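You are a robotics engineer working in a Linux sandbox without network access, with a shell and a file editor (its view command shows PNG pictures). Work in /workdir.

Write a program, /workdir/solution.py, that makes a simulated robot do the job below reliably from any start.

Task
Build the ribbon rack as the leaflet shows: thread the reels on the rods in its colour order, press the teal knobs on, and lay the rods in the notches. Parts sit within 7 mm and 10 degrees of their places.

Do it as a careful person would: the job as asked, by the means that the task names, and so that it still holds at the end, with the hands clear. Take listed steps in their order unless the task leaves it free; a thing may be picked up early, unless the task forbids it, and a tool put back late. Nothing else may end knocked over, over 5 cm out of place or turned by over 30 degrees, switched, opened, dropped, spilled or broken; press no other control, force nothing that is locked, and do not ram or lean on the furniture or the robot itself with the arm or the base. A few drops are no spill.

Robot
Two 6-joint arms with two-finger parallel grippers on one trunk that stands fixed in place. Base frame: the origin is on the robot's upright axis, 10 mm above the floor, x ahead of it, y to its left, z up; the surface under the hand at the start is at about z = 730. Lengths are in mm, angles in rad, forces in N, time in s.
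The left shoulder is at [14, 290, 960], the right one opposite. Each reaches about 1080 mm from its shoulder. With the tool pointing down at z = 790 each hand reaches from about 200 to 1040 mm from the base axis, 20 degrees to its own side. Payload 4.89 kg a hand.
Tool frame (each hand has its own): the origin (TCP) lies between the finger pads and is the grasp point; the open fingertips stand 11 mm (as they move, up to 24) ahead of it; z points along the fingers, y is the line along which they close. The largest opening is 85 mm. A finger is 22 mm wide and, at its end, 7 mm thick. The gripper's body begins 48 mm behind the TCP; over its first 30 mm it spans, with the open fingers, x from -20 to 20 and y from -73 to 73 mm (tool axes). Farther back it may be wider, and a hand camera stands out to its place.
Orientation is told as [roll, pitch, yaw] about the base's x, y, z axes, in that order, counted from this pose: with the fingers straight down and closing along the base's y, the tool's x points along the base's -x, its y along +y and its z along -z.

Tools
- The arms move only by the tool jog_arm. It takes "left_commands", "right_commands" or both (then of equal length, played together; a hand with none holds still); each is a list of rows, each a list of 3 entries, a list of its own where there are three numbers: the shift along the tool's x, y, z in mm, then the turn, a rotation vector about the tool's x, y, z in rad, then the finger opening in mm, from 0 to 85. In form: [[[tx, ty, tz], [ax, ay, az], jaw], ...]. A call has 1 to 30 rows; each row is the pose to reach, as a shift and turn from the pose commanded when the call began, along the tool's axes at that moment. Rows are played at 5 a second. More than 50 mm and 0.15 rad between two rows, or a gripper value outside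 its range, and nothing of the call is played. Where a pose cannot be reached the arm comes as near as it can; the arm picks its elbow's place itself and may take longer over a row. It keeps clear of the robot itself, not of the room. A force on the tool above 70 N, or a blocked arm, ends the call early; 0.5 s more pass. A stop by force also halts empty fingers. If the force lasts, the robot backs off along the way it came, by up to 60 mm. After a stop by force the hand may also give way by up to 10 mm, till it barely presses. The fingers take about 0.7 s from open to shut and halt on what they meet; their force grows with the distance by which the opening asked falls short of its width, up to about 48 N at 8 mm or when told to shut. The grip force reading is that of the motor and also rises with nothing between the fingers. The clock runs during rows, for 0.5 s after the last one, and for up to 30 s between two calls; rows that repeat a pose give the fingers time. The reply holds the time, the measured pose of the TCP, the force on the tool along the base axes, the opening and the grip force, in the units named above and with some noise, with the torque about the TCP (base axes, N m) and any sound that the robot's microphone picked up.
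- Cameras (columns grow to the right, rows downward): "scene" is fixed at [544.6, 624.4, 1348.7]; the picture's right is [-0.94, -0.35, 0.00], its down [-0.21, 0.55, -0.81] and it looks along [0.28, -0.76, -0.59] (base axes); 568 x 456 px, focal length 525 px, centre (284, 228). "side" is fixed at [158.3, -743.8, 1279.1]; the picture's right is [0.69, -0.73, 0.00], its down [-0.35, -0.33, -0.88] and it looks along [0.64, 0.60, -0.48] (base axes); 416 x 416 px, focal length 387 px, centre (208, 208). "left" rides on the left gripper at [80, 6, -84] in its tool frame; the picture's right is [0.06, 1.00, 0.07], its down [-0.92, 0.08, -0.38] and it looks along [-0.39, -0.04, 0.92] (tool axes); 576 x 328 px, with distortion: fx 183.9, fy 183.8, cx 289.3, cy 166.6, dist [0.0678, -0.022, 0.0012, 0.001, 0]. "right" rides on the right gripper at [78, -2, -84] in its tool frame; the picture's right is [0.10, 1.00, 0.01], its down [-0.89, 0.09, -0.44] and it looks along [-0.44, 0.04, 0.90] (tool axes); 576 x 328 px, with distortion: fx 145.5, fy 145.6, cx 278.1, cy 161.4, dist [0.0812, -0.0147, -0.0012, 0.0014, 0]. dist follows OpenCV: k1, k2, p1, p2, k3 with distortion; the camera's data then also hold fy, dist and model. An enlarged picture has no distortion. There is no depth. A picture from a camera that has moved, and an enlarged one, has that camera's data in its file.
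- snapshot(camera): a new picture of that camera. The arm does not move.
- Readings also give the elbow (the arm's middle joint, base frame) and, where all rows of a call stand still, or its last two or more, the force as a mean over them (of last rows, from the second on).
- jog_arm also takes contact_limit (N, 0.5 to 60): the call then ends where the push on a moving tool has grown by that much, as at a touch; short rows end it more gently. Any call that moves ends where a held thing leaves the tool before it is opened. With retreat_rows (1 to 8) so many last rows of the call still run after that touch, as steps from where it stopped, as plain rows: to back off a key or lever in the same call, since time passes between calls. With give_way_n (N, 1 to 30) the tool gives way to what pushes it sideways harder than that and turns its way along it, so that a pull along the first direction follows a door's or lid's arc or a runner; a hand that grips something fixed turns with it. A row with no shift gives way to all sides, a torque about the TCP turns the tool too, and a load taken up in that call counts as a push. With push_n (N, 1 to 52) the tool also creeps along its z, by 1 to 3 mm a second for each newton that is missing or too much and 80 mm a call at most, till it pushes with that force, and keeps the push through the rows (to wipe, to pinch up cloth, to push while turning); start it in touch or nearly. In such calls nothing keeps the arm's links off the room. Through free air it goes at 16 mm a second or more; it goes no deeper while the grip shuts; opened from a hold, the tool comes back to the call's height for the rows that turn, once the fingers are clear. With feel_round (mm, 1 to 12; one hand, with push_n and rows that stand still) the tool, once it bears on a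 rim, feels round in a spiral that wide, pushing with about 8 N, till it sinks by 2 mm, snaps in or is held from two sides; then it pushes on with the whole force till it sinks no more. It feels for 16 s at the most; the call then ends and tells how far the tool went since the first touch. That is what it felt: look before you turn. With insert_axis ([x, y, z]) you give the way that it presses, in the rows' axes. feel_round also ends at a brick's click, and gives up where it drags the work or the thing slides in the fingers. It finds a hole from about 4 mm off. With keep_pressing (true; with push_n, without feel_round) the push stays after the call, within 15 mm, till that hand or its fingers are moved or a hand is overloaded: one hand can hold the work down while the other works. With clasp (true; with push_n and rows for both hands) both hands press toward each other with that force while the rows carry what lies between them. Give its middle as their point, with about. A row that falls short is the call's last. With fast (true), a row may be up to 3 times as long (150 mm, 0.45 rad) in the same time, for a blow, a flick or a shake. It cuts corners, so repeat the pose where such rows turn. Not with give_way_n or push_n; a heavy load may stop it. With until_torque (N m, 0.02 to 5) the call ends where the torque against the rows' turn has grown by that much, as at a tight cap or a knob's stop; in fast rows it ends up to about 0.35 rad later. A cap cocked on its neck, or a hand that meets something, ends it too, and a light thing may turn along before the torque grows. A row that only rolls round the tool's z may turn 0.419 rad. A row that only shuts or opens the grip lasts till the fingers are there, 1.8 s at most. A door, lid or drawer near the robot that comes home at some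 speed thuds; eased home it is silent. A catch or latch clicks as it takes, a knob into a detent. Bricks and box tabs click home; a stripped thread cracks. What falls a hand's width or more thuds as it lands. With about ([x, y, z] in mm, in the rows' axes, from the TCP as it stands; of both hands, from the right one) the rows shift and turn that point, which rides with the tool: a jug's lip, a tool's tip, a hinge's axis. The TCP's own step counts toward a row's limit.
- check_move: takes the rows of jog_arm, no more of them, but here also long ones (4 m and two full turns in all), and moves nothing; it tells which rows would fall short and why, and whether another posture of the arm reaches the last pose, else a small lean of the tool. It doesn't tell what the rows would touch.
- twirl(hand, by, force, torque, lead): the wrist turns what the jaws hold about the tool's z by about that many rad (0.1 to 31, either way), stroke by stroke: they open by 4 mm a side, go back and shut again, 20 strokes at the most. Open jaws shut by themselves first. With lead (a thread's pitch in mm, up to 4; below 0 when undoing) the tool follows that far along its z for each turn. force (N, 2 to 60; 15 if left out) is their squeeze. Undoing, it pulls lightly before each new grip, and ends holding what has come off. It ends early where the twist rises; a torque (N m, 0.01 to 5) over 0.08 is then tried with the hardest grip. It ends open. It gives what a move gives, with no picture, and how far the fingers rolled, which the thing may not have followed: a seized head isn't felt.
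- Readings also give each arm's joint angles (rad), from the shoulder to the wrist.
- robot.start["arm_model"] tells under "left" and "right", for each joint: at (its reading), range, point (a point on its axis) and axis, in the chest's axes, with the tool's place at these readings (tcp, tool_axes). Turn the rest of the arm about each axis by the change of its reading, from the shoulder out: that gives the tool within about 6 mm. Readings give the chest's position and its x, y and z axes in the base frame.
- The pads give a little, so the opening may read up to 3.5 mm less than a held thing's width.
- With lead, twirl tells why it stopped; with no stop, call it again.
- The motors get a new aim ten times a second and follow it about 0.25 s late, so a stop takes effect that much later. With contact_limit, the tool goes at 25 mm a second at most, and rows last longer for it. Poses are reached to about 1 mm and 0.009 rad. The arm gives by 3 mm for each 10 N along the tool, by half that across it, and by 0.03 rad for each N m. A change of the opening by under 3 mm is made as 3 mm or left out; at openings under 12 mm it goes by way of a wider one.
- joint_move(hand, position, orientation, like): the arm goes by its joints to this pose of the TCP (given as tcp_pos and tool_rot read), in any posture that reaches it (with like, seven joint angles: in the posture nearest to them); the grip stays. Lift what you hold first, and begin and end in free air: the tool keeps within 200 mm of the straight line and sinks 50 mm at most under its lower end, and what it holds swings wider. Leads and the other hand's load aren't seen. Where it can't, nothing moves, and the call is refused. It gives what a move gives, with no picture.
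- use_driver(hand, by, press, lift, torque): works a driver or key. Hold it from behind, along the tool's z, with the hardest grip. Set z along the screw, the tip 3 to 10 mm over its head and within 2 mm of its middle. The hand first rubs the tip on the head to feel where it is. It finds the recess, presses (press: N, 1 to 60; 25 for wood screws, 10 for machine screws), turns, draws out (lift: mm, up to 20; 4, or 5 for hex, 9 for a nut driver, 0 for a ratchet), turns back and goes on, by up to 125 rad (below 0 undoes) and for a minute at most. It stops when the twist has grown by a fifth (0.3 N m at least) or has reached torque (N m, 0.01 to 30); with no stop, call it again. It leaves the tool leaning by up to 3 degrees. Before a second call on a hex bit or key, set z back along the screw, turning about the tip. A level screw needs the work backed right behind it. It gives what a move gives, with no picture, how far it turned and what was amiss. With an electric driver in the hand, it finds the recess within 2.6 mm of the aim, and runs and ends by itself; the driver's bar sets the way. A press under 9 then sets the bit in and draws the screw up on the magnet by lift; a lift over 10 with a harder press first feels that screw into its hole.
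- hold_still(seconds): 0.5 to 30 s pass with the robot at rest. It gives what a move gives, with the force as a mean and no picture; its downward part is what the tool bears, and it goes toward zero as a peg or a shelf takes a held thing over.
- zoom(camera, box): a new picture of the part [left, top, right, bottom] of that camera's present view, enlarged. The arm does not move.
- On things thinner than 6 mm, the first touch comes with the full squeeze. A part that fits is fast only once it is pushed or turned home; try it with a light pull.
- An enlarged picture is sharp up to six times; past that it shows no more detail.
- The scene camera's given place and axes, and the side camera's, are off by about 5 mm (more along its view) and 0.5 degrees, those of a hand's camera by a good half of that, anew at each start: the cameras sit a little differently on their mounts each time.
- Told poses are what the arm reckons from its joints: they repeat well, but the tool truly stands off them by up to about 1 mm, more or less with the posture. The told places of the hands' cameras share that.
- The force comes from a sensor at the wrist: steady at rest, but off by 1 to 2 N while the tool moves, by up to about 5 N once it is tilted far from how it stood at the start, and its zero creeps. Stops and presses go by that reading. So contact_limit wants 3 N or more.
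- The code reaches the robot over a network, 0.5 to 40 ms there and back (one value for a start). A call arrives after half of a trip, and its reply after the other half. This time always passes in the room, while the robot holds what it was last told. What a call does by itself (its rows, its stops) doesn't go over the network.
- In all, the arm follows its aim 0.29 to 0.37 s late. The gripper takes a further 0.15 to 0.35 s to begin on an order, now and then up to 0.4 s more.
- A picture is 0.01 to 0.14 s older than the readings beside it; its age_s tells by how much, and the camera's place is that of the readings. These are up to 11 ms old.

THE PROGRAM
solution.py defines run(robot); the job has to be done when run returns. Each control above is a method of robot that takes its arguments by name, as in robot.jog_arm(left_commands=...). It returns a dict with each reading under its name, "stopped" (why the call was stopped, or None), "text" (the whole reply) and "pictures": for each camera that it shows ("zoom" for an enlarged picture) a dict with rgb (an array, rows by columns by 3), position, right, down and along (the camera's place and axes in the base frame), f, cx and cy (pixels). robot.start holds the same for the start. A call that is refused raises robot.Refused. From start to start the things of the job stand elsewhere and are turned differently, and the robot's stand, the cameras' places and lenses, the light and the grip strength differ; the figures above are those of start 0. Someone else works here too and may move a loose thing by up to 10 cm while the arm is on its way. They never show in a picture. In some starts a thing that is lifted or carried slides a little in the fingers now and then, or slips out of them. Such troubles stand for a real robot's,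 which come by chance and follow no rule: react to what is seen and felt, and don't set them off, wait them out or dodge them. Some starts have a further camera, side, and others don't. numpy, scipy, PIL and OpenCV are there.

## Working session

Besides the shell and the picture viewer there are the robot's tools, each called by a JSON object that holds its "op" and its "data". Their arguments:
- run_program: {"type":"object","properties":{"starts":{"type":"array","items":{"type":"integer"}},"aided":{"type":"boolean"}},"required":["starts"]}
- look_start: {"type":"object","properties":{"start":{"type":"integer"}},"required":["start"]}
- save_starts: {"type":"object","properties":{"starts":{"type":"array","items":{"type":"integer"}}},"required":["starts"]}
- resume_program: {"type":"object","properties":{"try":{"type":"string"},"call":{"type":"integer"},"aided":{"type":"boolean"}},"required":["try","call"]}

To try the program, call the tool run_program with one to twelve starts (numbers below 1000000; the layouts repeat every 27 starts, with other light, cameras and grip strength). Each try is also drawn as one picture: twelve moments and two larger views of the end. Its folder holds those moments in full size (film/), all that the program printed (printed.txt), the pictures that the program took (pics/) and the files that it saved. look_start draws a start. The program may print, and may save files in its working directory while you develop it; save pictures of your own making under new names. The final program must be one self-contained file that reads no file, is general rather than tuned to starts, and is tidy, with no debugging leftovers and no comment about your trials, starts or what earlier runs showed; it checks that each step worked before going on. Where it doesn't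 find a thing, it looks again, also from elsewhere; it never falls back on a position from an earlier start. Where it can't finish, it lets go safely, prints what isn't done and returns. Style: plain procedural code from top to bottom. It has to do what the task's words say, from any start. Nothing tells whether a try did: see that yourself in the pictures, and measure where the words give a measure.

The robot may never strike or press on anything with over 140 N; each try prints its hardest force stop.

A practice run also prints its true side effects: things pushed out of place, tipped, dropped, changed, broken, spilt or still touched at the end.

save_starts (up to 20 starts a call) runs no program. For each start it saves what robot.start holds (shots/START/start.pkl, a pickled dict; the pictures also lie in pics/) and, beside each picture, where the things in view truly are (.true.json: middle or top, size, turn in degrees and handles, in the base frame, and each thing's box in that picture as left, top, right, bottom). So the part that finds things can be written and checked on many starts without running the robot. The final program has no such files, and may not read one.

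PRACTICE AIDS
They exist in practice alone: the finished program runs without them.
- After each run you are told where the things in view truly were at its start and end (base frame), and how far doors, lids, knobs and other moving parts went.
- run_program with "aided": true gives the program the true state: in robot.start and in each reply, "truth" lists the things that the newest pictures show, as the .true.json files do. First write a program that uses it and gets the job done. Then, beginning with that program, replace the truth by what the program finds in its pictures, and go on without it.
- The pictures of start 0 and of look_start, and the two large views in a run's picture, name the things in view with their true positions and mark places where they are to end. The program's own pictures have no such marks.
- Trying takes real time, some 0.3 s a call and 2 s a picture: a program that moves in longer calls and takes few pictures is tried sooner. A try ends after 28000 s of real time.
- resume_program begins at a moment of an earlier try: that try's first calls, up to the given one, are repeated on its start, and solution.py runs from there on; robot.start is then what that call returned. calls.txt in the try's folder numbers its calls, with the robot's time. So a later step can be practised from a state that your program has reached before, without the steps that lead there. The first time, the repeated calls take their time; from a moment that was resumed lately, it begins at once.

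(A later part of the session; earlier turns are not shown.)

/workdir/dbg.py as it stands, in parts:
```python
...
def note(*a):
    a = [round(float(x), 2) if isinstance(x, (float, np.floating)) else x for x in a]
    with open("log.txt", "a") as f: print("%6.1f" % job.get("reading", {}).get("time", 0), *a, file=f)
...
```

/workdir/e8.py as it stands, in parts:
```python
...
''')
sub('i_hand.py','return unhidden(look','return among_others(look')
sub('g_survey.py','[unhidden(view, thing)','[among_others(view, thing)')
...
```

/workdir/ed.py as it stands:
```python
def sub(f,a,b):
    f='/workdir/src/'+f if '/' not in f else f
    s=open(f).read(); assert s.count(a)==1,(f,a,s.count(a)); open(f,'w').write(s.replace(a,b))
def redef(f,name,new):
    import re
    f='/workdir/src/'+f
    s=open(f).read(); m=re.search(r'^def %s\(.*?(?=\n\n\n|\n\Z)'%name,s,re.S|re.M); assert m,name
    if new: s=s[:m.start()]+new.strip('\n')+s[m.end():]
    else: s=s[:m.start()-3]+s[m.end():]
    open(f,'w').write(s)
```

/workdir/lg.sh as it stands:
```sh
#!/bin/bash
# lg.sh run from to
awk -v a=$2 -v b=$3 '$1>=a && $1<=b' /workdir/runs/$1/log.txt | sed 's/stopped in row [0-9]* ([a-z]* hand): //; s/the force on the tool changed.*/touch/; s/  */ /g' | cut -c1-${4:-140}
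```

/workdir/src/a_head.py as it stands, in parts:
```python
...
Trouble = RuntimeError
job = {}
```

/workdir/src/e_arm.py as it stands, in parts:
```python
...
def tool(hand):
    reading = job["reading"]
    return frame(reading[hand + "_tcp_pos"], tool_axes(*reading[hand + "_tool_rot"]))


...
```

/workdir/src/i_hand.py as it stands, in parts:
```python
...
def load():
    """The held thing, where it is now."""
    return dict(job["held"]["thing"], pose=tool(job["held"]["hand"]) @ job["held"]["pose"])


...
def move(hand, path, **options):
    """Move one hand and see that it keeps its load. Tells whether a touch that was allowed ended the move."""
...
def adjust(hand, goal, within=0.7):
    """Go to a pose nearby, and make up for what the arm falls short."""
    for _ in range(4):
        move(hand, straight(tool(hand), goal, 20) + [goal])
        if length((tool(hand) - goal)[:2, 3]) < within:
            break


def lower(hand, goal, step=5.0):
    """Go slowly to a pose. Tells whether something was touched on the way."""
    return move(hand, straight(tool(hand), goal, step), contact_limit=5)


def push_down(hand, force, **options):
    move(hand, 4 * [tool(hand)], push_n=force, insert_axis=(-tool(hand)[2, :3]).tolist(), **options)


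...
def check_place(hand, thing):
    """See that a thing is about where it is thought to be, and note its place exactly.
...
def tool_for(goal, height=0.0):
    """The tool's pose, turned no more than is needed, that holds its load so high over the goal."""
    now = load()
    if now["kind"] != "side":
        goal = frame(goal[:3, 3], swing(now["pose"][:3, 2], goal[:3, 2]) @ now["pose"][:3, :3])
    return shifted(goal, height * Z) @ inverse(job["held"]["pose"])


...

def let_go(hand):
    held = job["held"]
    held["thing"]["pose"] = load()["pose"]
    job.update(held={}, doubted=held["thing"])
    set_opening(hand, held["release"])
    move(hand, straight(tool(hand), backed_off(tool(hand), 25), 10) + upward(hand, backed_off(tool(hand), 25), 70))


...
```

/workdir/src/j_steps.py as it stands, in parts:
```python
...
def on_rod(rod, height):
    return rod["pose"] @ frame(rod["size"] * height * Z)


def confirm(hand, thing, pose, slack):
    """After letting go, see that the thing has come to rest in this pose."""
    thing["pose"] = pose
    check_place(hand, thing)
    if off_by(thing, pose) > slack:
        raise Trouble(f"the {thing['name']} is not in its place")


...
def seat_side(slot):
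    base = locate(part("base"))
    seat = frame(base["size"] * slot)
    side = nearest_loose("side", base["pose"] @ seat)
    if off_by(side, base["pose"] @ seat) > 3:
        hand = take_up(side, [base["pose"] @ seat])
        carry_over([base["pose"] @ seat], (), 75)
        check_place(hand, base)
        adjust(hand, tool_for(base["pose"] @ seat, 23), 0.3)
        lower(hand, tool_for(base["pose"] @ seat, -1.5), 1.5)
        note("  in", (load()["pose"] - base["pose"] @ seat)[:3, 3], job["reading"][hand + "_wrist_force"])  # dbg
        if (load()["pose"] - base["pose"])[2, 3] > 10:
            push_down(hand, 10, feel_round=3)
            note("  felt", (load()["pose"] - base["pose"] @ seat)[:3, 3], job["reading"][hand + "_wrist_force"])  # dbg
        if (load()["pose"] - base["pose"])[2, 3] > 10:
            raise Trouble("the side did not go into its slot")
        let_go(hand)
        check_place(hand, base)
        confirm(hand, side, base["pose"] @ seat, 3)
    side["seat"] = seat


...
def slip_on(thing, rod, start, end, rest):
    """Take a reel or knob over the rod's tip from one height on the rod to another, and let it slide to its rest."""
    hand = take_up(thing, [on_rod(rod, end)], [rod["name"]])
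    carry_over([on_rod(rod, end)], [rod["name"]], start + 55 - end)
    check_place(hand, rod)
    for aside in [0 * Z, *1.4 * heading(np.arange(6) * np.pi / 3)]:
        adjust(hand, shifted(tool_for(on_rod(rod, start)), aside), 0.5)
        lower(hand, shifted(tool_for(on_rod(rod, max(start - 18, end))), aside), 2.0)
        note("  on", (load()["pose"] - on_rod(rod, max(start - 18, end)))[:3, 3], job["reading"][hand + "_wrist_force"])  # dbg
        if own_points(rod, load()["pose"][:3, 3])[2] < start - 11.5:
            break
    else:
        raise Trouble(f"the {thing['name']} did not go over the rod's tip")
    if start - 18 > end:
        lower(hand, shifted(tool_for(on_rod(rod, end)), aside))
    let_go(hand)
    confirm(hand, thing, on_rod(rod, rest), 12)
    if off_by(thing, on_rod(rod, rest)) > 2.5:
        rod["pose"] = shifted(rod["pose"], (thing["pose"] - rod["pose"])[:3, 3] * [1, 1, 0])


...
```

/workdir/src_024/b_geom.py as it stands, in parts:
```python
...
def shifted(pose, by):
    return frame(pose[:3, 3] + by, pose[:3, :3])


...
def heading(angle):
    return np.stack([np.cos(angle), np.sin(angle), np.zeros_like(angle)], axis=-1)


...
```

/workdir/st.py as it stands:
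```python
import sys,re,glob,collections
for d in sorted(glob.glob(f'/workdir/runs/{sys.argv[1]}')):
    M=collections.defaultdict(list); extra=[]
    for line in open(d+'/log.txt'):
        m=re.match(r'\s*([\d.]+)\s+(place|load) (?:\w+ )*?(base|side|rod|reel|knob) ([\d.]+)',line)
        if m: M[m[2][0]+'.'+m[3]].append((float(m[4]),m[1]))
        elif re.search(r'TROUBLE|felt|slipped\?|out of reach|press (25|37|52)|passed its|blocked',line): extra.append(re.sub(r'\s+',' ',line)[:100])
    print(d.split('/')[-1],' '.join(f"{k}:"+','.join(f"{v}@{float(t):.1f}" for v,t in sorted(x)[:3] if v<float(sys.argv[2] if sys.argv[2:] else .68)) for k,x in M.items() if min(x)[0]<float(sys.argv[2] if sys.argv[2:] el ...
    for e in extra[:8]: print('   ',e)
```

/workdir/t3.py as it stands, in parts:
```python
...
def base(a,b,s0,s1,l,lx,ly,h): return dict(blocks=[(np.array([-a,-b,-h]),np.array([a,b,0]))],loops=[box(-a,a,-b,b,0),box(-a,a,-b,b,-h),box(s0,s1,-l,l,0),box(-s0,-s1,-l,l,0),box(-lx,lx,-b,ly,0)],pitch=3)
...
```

```bash
cd /workdir; python st.py '027*'; grep -n "STEP seat_side" runs/027_start42/log.txt
```

```text
027_start35 p.rod:0.67@682.2 l.rod:0.65@89.3 p.knob:0.64@579.9
     89.3 slipped? 0.65 0.69 
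027_start42 l.rod:0.62@120.9
     120.9 slipped? 0.62 0.64 
     149.5 slipped? 0.7 0.78 
     174.9 felt [ 2.17 -0.45 13.92] [0.4, 1.9, 6.1] 
     174.9 TROUBLE the side did not go into its slot 
     380.6 TROUBLE the pink ribbon reel slipped out of the fingers 
26: 129.7 STEP seat_side ((-65, 0, 0),) 0 call 136
38: 174.9 STEP seat_side ((-65, 0, 0),) 1 call 153
45: 208.4 STEP seat_side ((65, 0, 0),) 0 call 181
```

View /workdir/runs/027_start42/film.png

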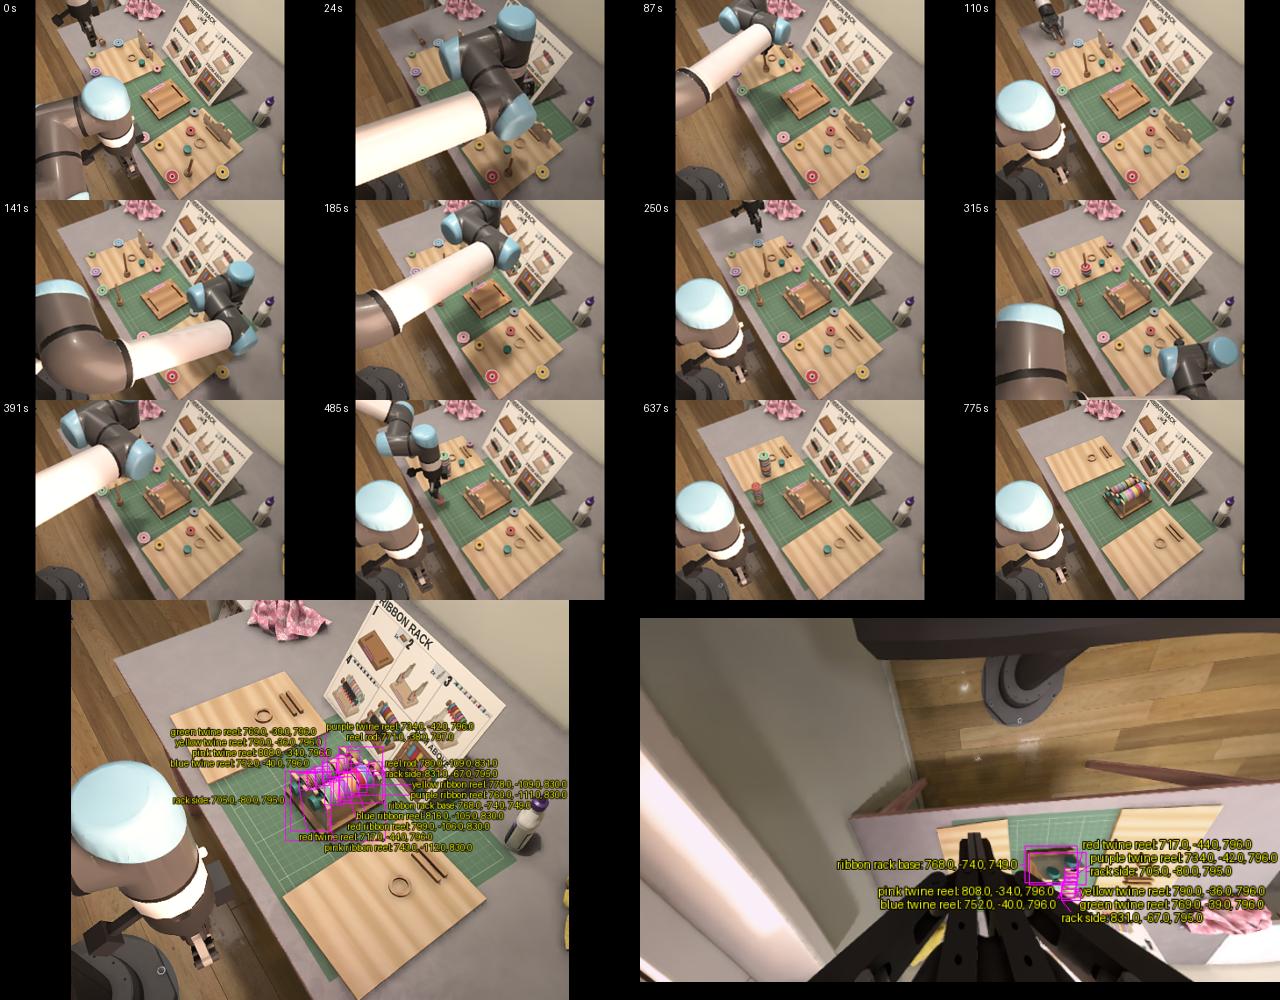

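```bash
cd /workdir && ./lg.sh 027_start42 129 255 170; grep "place base" runs/027_start42/log.txt
```

```text
 129.7 place twine rod 0.9 [-1.18 1.44 -0.06]
 129.7 STEP seat_side ((-65, 0, 0),) 0 call 136
 129.7 take second side right 0.82 [ 854. -311.56 760.7 ] 0.09 0.0
 137.2 place second side 0.69 [ 0.56 -0.15 0.03]
 140.9 place second side 0.79 [-0.14 0.2 0.04]
 144.2 width 7.8 7.84 38.1 [-0.48 -0.11 0.31]
 149.5 slipped? 0.7 0.78
 149.5 load second side 0.7 [ 0.18 -0.14 -0.22] [-0.19 0.04 0.05]
 149.5 place base 0.83 [-0.3 -0.16 0.14]
 157.6 stop touch
 157.6 in [-0.9 -0.46 14.25] [0.5, 0.2, 0.5]
 174.9 felt [ 2.17 -0.45 13.92] [0.4, 1.9, 6.1]
 174.9 TROUBLE the side did not go into its slot
 174.9 STEP seat_side ((-65, 0, 0),) 1 call 153
 189.7 stock []
 198.5 load second side 0.73 [ 0.08 -0.14 -0.09] [-0.18 0.15 0.11]
 198.5 place base 0.85 [0.07 0.07 0.03]
 205.3 in [ 0.31 -0.34 -0.44] [0.1, -2.0, 5.0]
 208.4 place base 0.87 [-0.48 -0.08 0.04]
 208.4 place second side 0.72 [ 0.48 0.07 -0.04]
 208.4 STEP seat_side ((65, 0, 0),) 0 call 181
 208.4 take first side left 0.91 [808.28 219.1 761.17] 0.38 0.0
 217.2 place first side 0.87 [-0.02 -0.42 -0.05]
 221.1 place first side 0.85 [ 0.05 -0.23 -0.03]
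 224.2 width 7.8 7.84 38.3 [-0.6 -0.21 -0.24]
 233.4 load first side 0.84 [-0.02 0.26 -0.46] [0.25 0.03 0.15]
 233.4 place base 0.92 [ 1.72 0.37 -0.03]
 242.1 in [ 0.26 0.52 -0.38] [-1.2, -0.8, 1.9]
 245.2 place base 0.95 [ 0.29 0.25 -0.02]
 245.2 place first side 0.86 [ 0.05 0.25 -0.06]
 245.2 STEP find_hidden () 0 call 202
 245.2 STEP thread_reel ('ribbon',) 0 call 202
 245.2 take blue ribbon reel left 0.14 [709.35 332.45 756.13] 0.51 0.0
 249.7 place blue ribbon reel 0.94 [-0.58 0.29 -0.08]
 253.6 place blue ribbon reel 0.93 [ 0.34 -0.12 -0.03]
 149.5   place base 0.83 [-0.3  -0.16  0.14]
 198.5   place base 0.85 [0.07 0.07 0.03]
 208.4   place base 0.87 [-0.48 -0.08  0.04]
 233.4   place base 0.92 [ 1.72  0.37 -0.03]
 245.2   place base 0.95 [ 0.29  0.25 -0.02]
 726.5   place base 0.71 [-0.31  0.72  0.01]
 737.8   place base 0.69 [-0.11  0.08  0.01]
 760.1   place base 0.81 [-0.66 -0.77 -0.01]
 770.4   place base 0.75 [-0.15  0.03 -0.  ]
```

```bash
cd /workdir && grep -H -E "^ *[0-9.]+ +(in|felt) " runs/*/log.txt | sed 's/runs\///; s/\/log.txt//; s/  */ /g' | awk '{print}' | cut -c1-90 | grep -E "felt| 1[0-9]\.[0-9]+ *\]"; echo; grep -h -E "^ *[0-9.]+ +(in) " runs/*/log.txt | wc -l
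```

```text
011_start13: 178.6 in [ 0.72 -0.77 13.48] [-0.5, 0.0, 1.4]
011_start13: 182.7 felt [ 0.75 0.04 -0.92] [-1.0, -0.6, 1.3]
012_start13: 179.7 in [ 0.78 -0.6 13.94] [-0.4, -0.3, 0.8]
012_start13: 183.5 felt [ 0.16 0.81 -0.57] [-0.4, -0.4, 1.4]
013_start19: 117.3 in [-0.47 0.69 13.44] [-0.4, -0.5, 0.8]
013_start19: 121.5 felt [ 1.95 1.02 -1.02] [-0.8, -0.4, 3.3]
013_start8: 204.1 felt [0.29 2.58 4.37] [-2.9, -0.9, 6.2]
013_start8: 259.4 felt [ 0.65 -2.25 4.13] [2.6, 0.9, 7.4]
013_start8: 314.9 felt [ 1.16 -1.95 3.35] [3.5, 2.1, 7.3]
013_start8: 367.2 felt [2.25 1.01 3.33] [-3.8, 3.1, 7.4]
013_start8: 400.7 in [-0.34 0.41 16.09] [-0.3, 0.1, 0.4]
013_start8: 403.4 felt [-0.25 -0.03 3.09] [0.2, 0.0, -0.1]
019_start22: 179.8 in [-0.2 0.38 13.69] [0.0, 0.0, 0.6]
019_start22: 182.7 felt [ 0.18 0.8 -0.73] [-1.0, -0.3, 2.5]
019_start24: 146.9 in [-1.12 0.15 12.4 ] [-0.1, 0.1, 0.6]
019_start24: 153.7 felt [ 0.72 1.24 -0.89] [0.1, -0.1, 0.4]
019_start25: 296.4 in [-0.86 -0.05 14.54] [-0.5, -0.2, 0.5]
019_start25: 313.6 felt [-0.43 -2.18 14.46] [1.4, 0.4, 6.7]
019_start6: 184.9 in [-0. -0.4 13.8] [0.1, -0.1, 1.5]
019_start6: 200.9 felt [ 2.5 1. -0.33] [0.0, -0.2, 1.5]
025_start27: 226.6 in [-0.34 0.38 12.46] [1.2, 0.0, -0.5]
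025_start27: 233.3 felt [ 2.69 -3.33 -0.8 ] [0.8, 0.1, 0.5]
027_start42: 157.6 in [-0.9 -0.46 14.25] [0.5, 0.2, 0.5]
027_start42: 174.9 felt [ 2.17 -0.45 13.92] [0.4, 1.9, 6.1]

115
```

```bash
cd /workdir && rm -rf src_027 && cp -r src src_027 && cat > e14.py <<'E'
from ed import *
redef('i_hand.py','push_down','''
def push_down(hand, force):
    move(hand, 4 * [tool(hand)], push_n=force, insert_axis=(-tool(hand)[2, :3]).tolist())
''')
sub('i_hand.py','''def let_go(hand):''','''def insert(hand, start, end):
    """Take the held thing down from one pose to another. Where it meets a rim, lift it and try a little aside."""
    for aside in [0 * Z, *1.3 * heading(np.arange(6) * np.pi / 3)]:
        adjust(hand, tool_for(shifted(start, aside)), 0.4)
        lower(hand, tool_for(shifted(end, aside)), 2.0)
        note("  in", (load()["pose"] - end)[:3, 3], aside, job["reading"][hand + "_wrist_force"])  # dbg
        if (start - load()["pose"])[2, 3] > 11.5 * job["scale"]:
            return
    raise Trouble(f"the {load()['name']} did not go into its place")


def let_go(hand):''')
s=open('src/j_steps.py').read()
a=s.index('        adjust(hand, tool_for(base["pose"] @ seat, 23), 0.3)'); b=s.index('        let_go(hand)\n        check_place(hand, base)\n        confirm(hand, side')
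s=s[:a]+'        insert(hand, base["pose"] @ shifted(seat, 22 * Z), base["pose"] @ shifted(seat, -1.5 * Z))\n'+s[b:]
a=s.index('    for aside in [0 * Z, *1.4'); b=s.index('    let_go(hand)\n    confirm(hand, thing, on_rod')
s=s[:a]+'    insert(hand, on_rod(rod, start), on_rod(rod, end))\n'+s[b:]
open('src/j_steps.py','w').write(s)
E
python e14.py && ./build.sh && sed -n '/^def seat_side/,/^def thread_reel/p' src/j_steps.py
sed -i 's/TROUBLE|felt|/TROUBLE|felt| in .*1\\.(3|13) |/' st.py
```

```text
1745 solution.py
def seat_side(slot):
    base = locate(part("base"))
    seat = frame(base["size"] * slot)
    side = nearest_loose("side", base["pose"] @ seat)
    if off_by(side, base["pose"] @ seat) > 3:
        hand = take_up(side, [base["pose"] @ seat])
        carry_over([base["pose"] @ seat], (), 75)
        check_place(hand, base)
        insert(hand, base["pose"] @ shifted(seat, 22 * Z), base["pose"] @ shifted(seat, -1.5 * Z))
        let_go(hand)
        check_place(hand, base)
        confirm(hand, side, base["pose"] @ seat, 3)
    side["seat"] = seat


def find_hidden():
    """Look for the parts that the sides hid where they stood."""
    if len(placed_things()) < len(job["things"]):
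        search_table()


def is_on(rod, thing, height):
    return rod["pose"] is not None and off_by(thing, on_rod(rod, height)) < 4


def slip_on(thing, rod, start, end, rest):
    """Take a reel or knob over the rod's tip from one height on the rod to another, and let it slide to its rest."""
    hand = take_up(thing, [on_rod(rod, end)], [rod["name"]])
    carry_over([on_rod(rod, end)], [rod["name"]], start + 55 - end)
    check_place(hand, rod)
    insert(hand, on_rod(rod, start), on_rod(rod, end))
    let_go(hand)
    confirm(hand, thing, on_rod(rod, rest), 12)
    if off_by(thing, on_rod(rod, rest)) > 2.5:
        rod["pose"] = shifted(rod["pose"], (thing["pose"] - rod["pose"])[:3, 3] * [1, 1, 0])


def thread_reel(kind):
```

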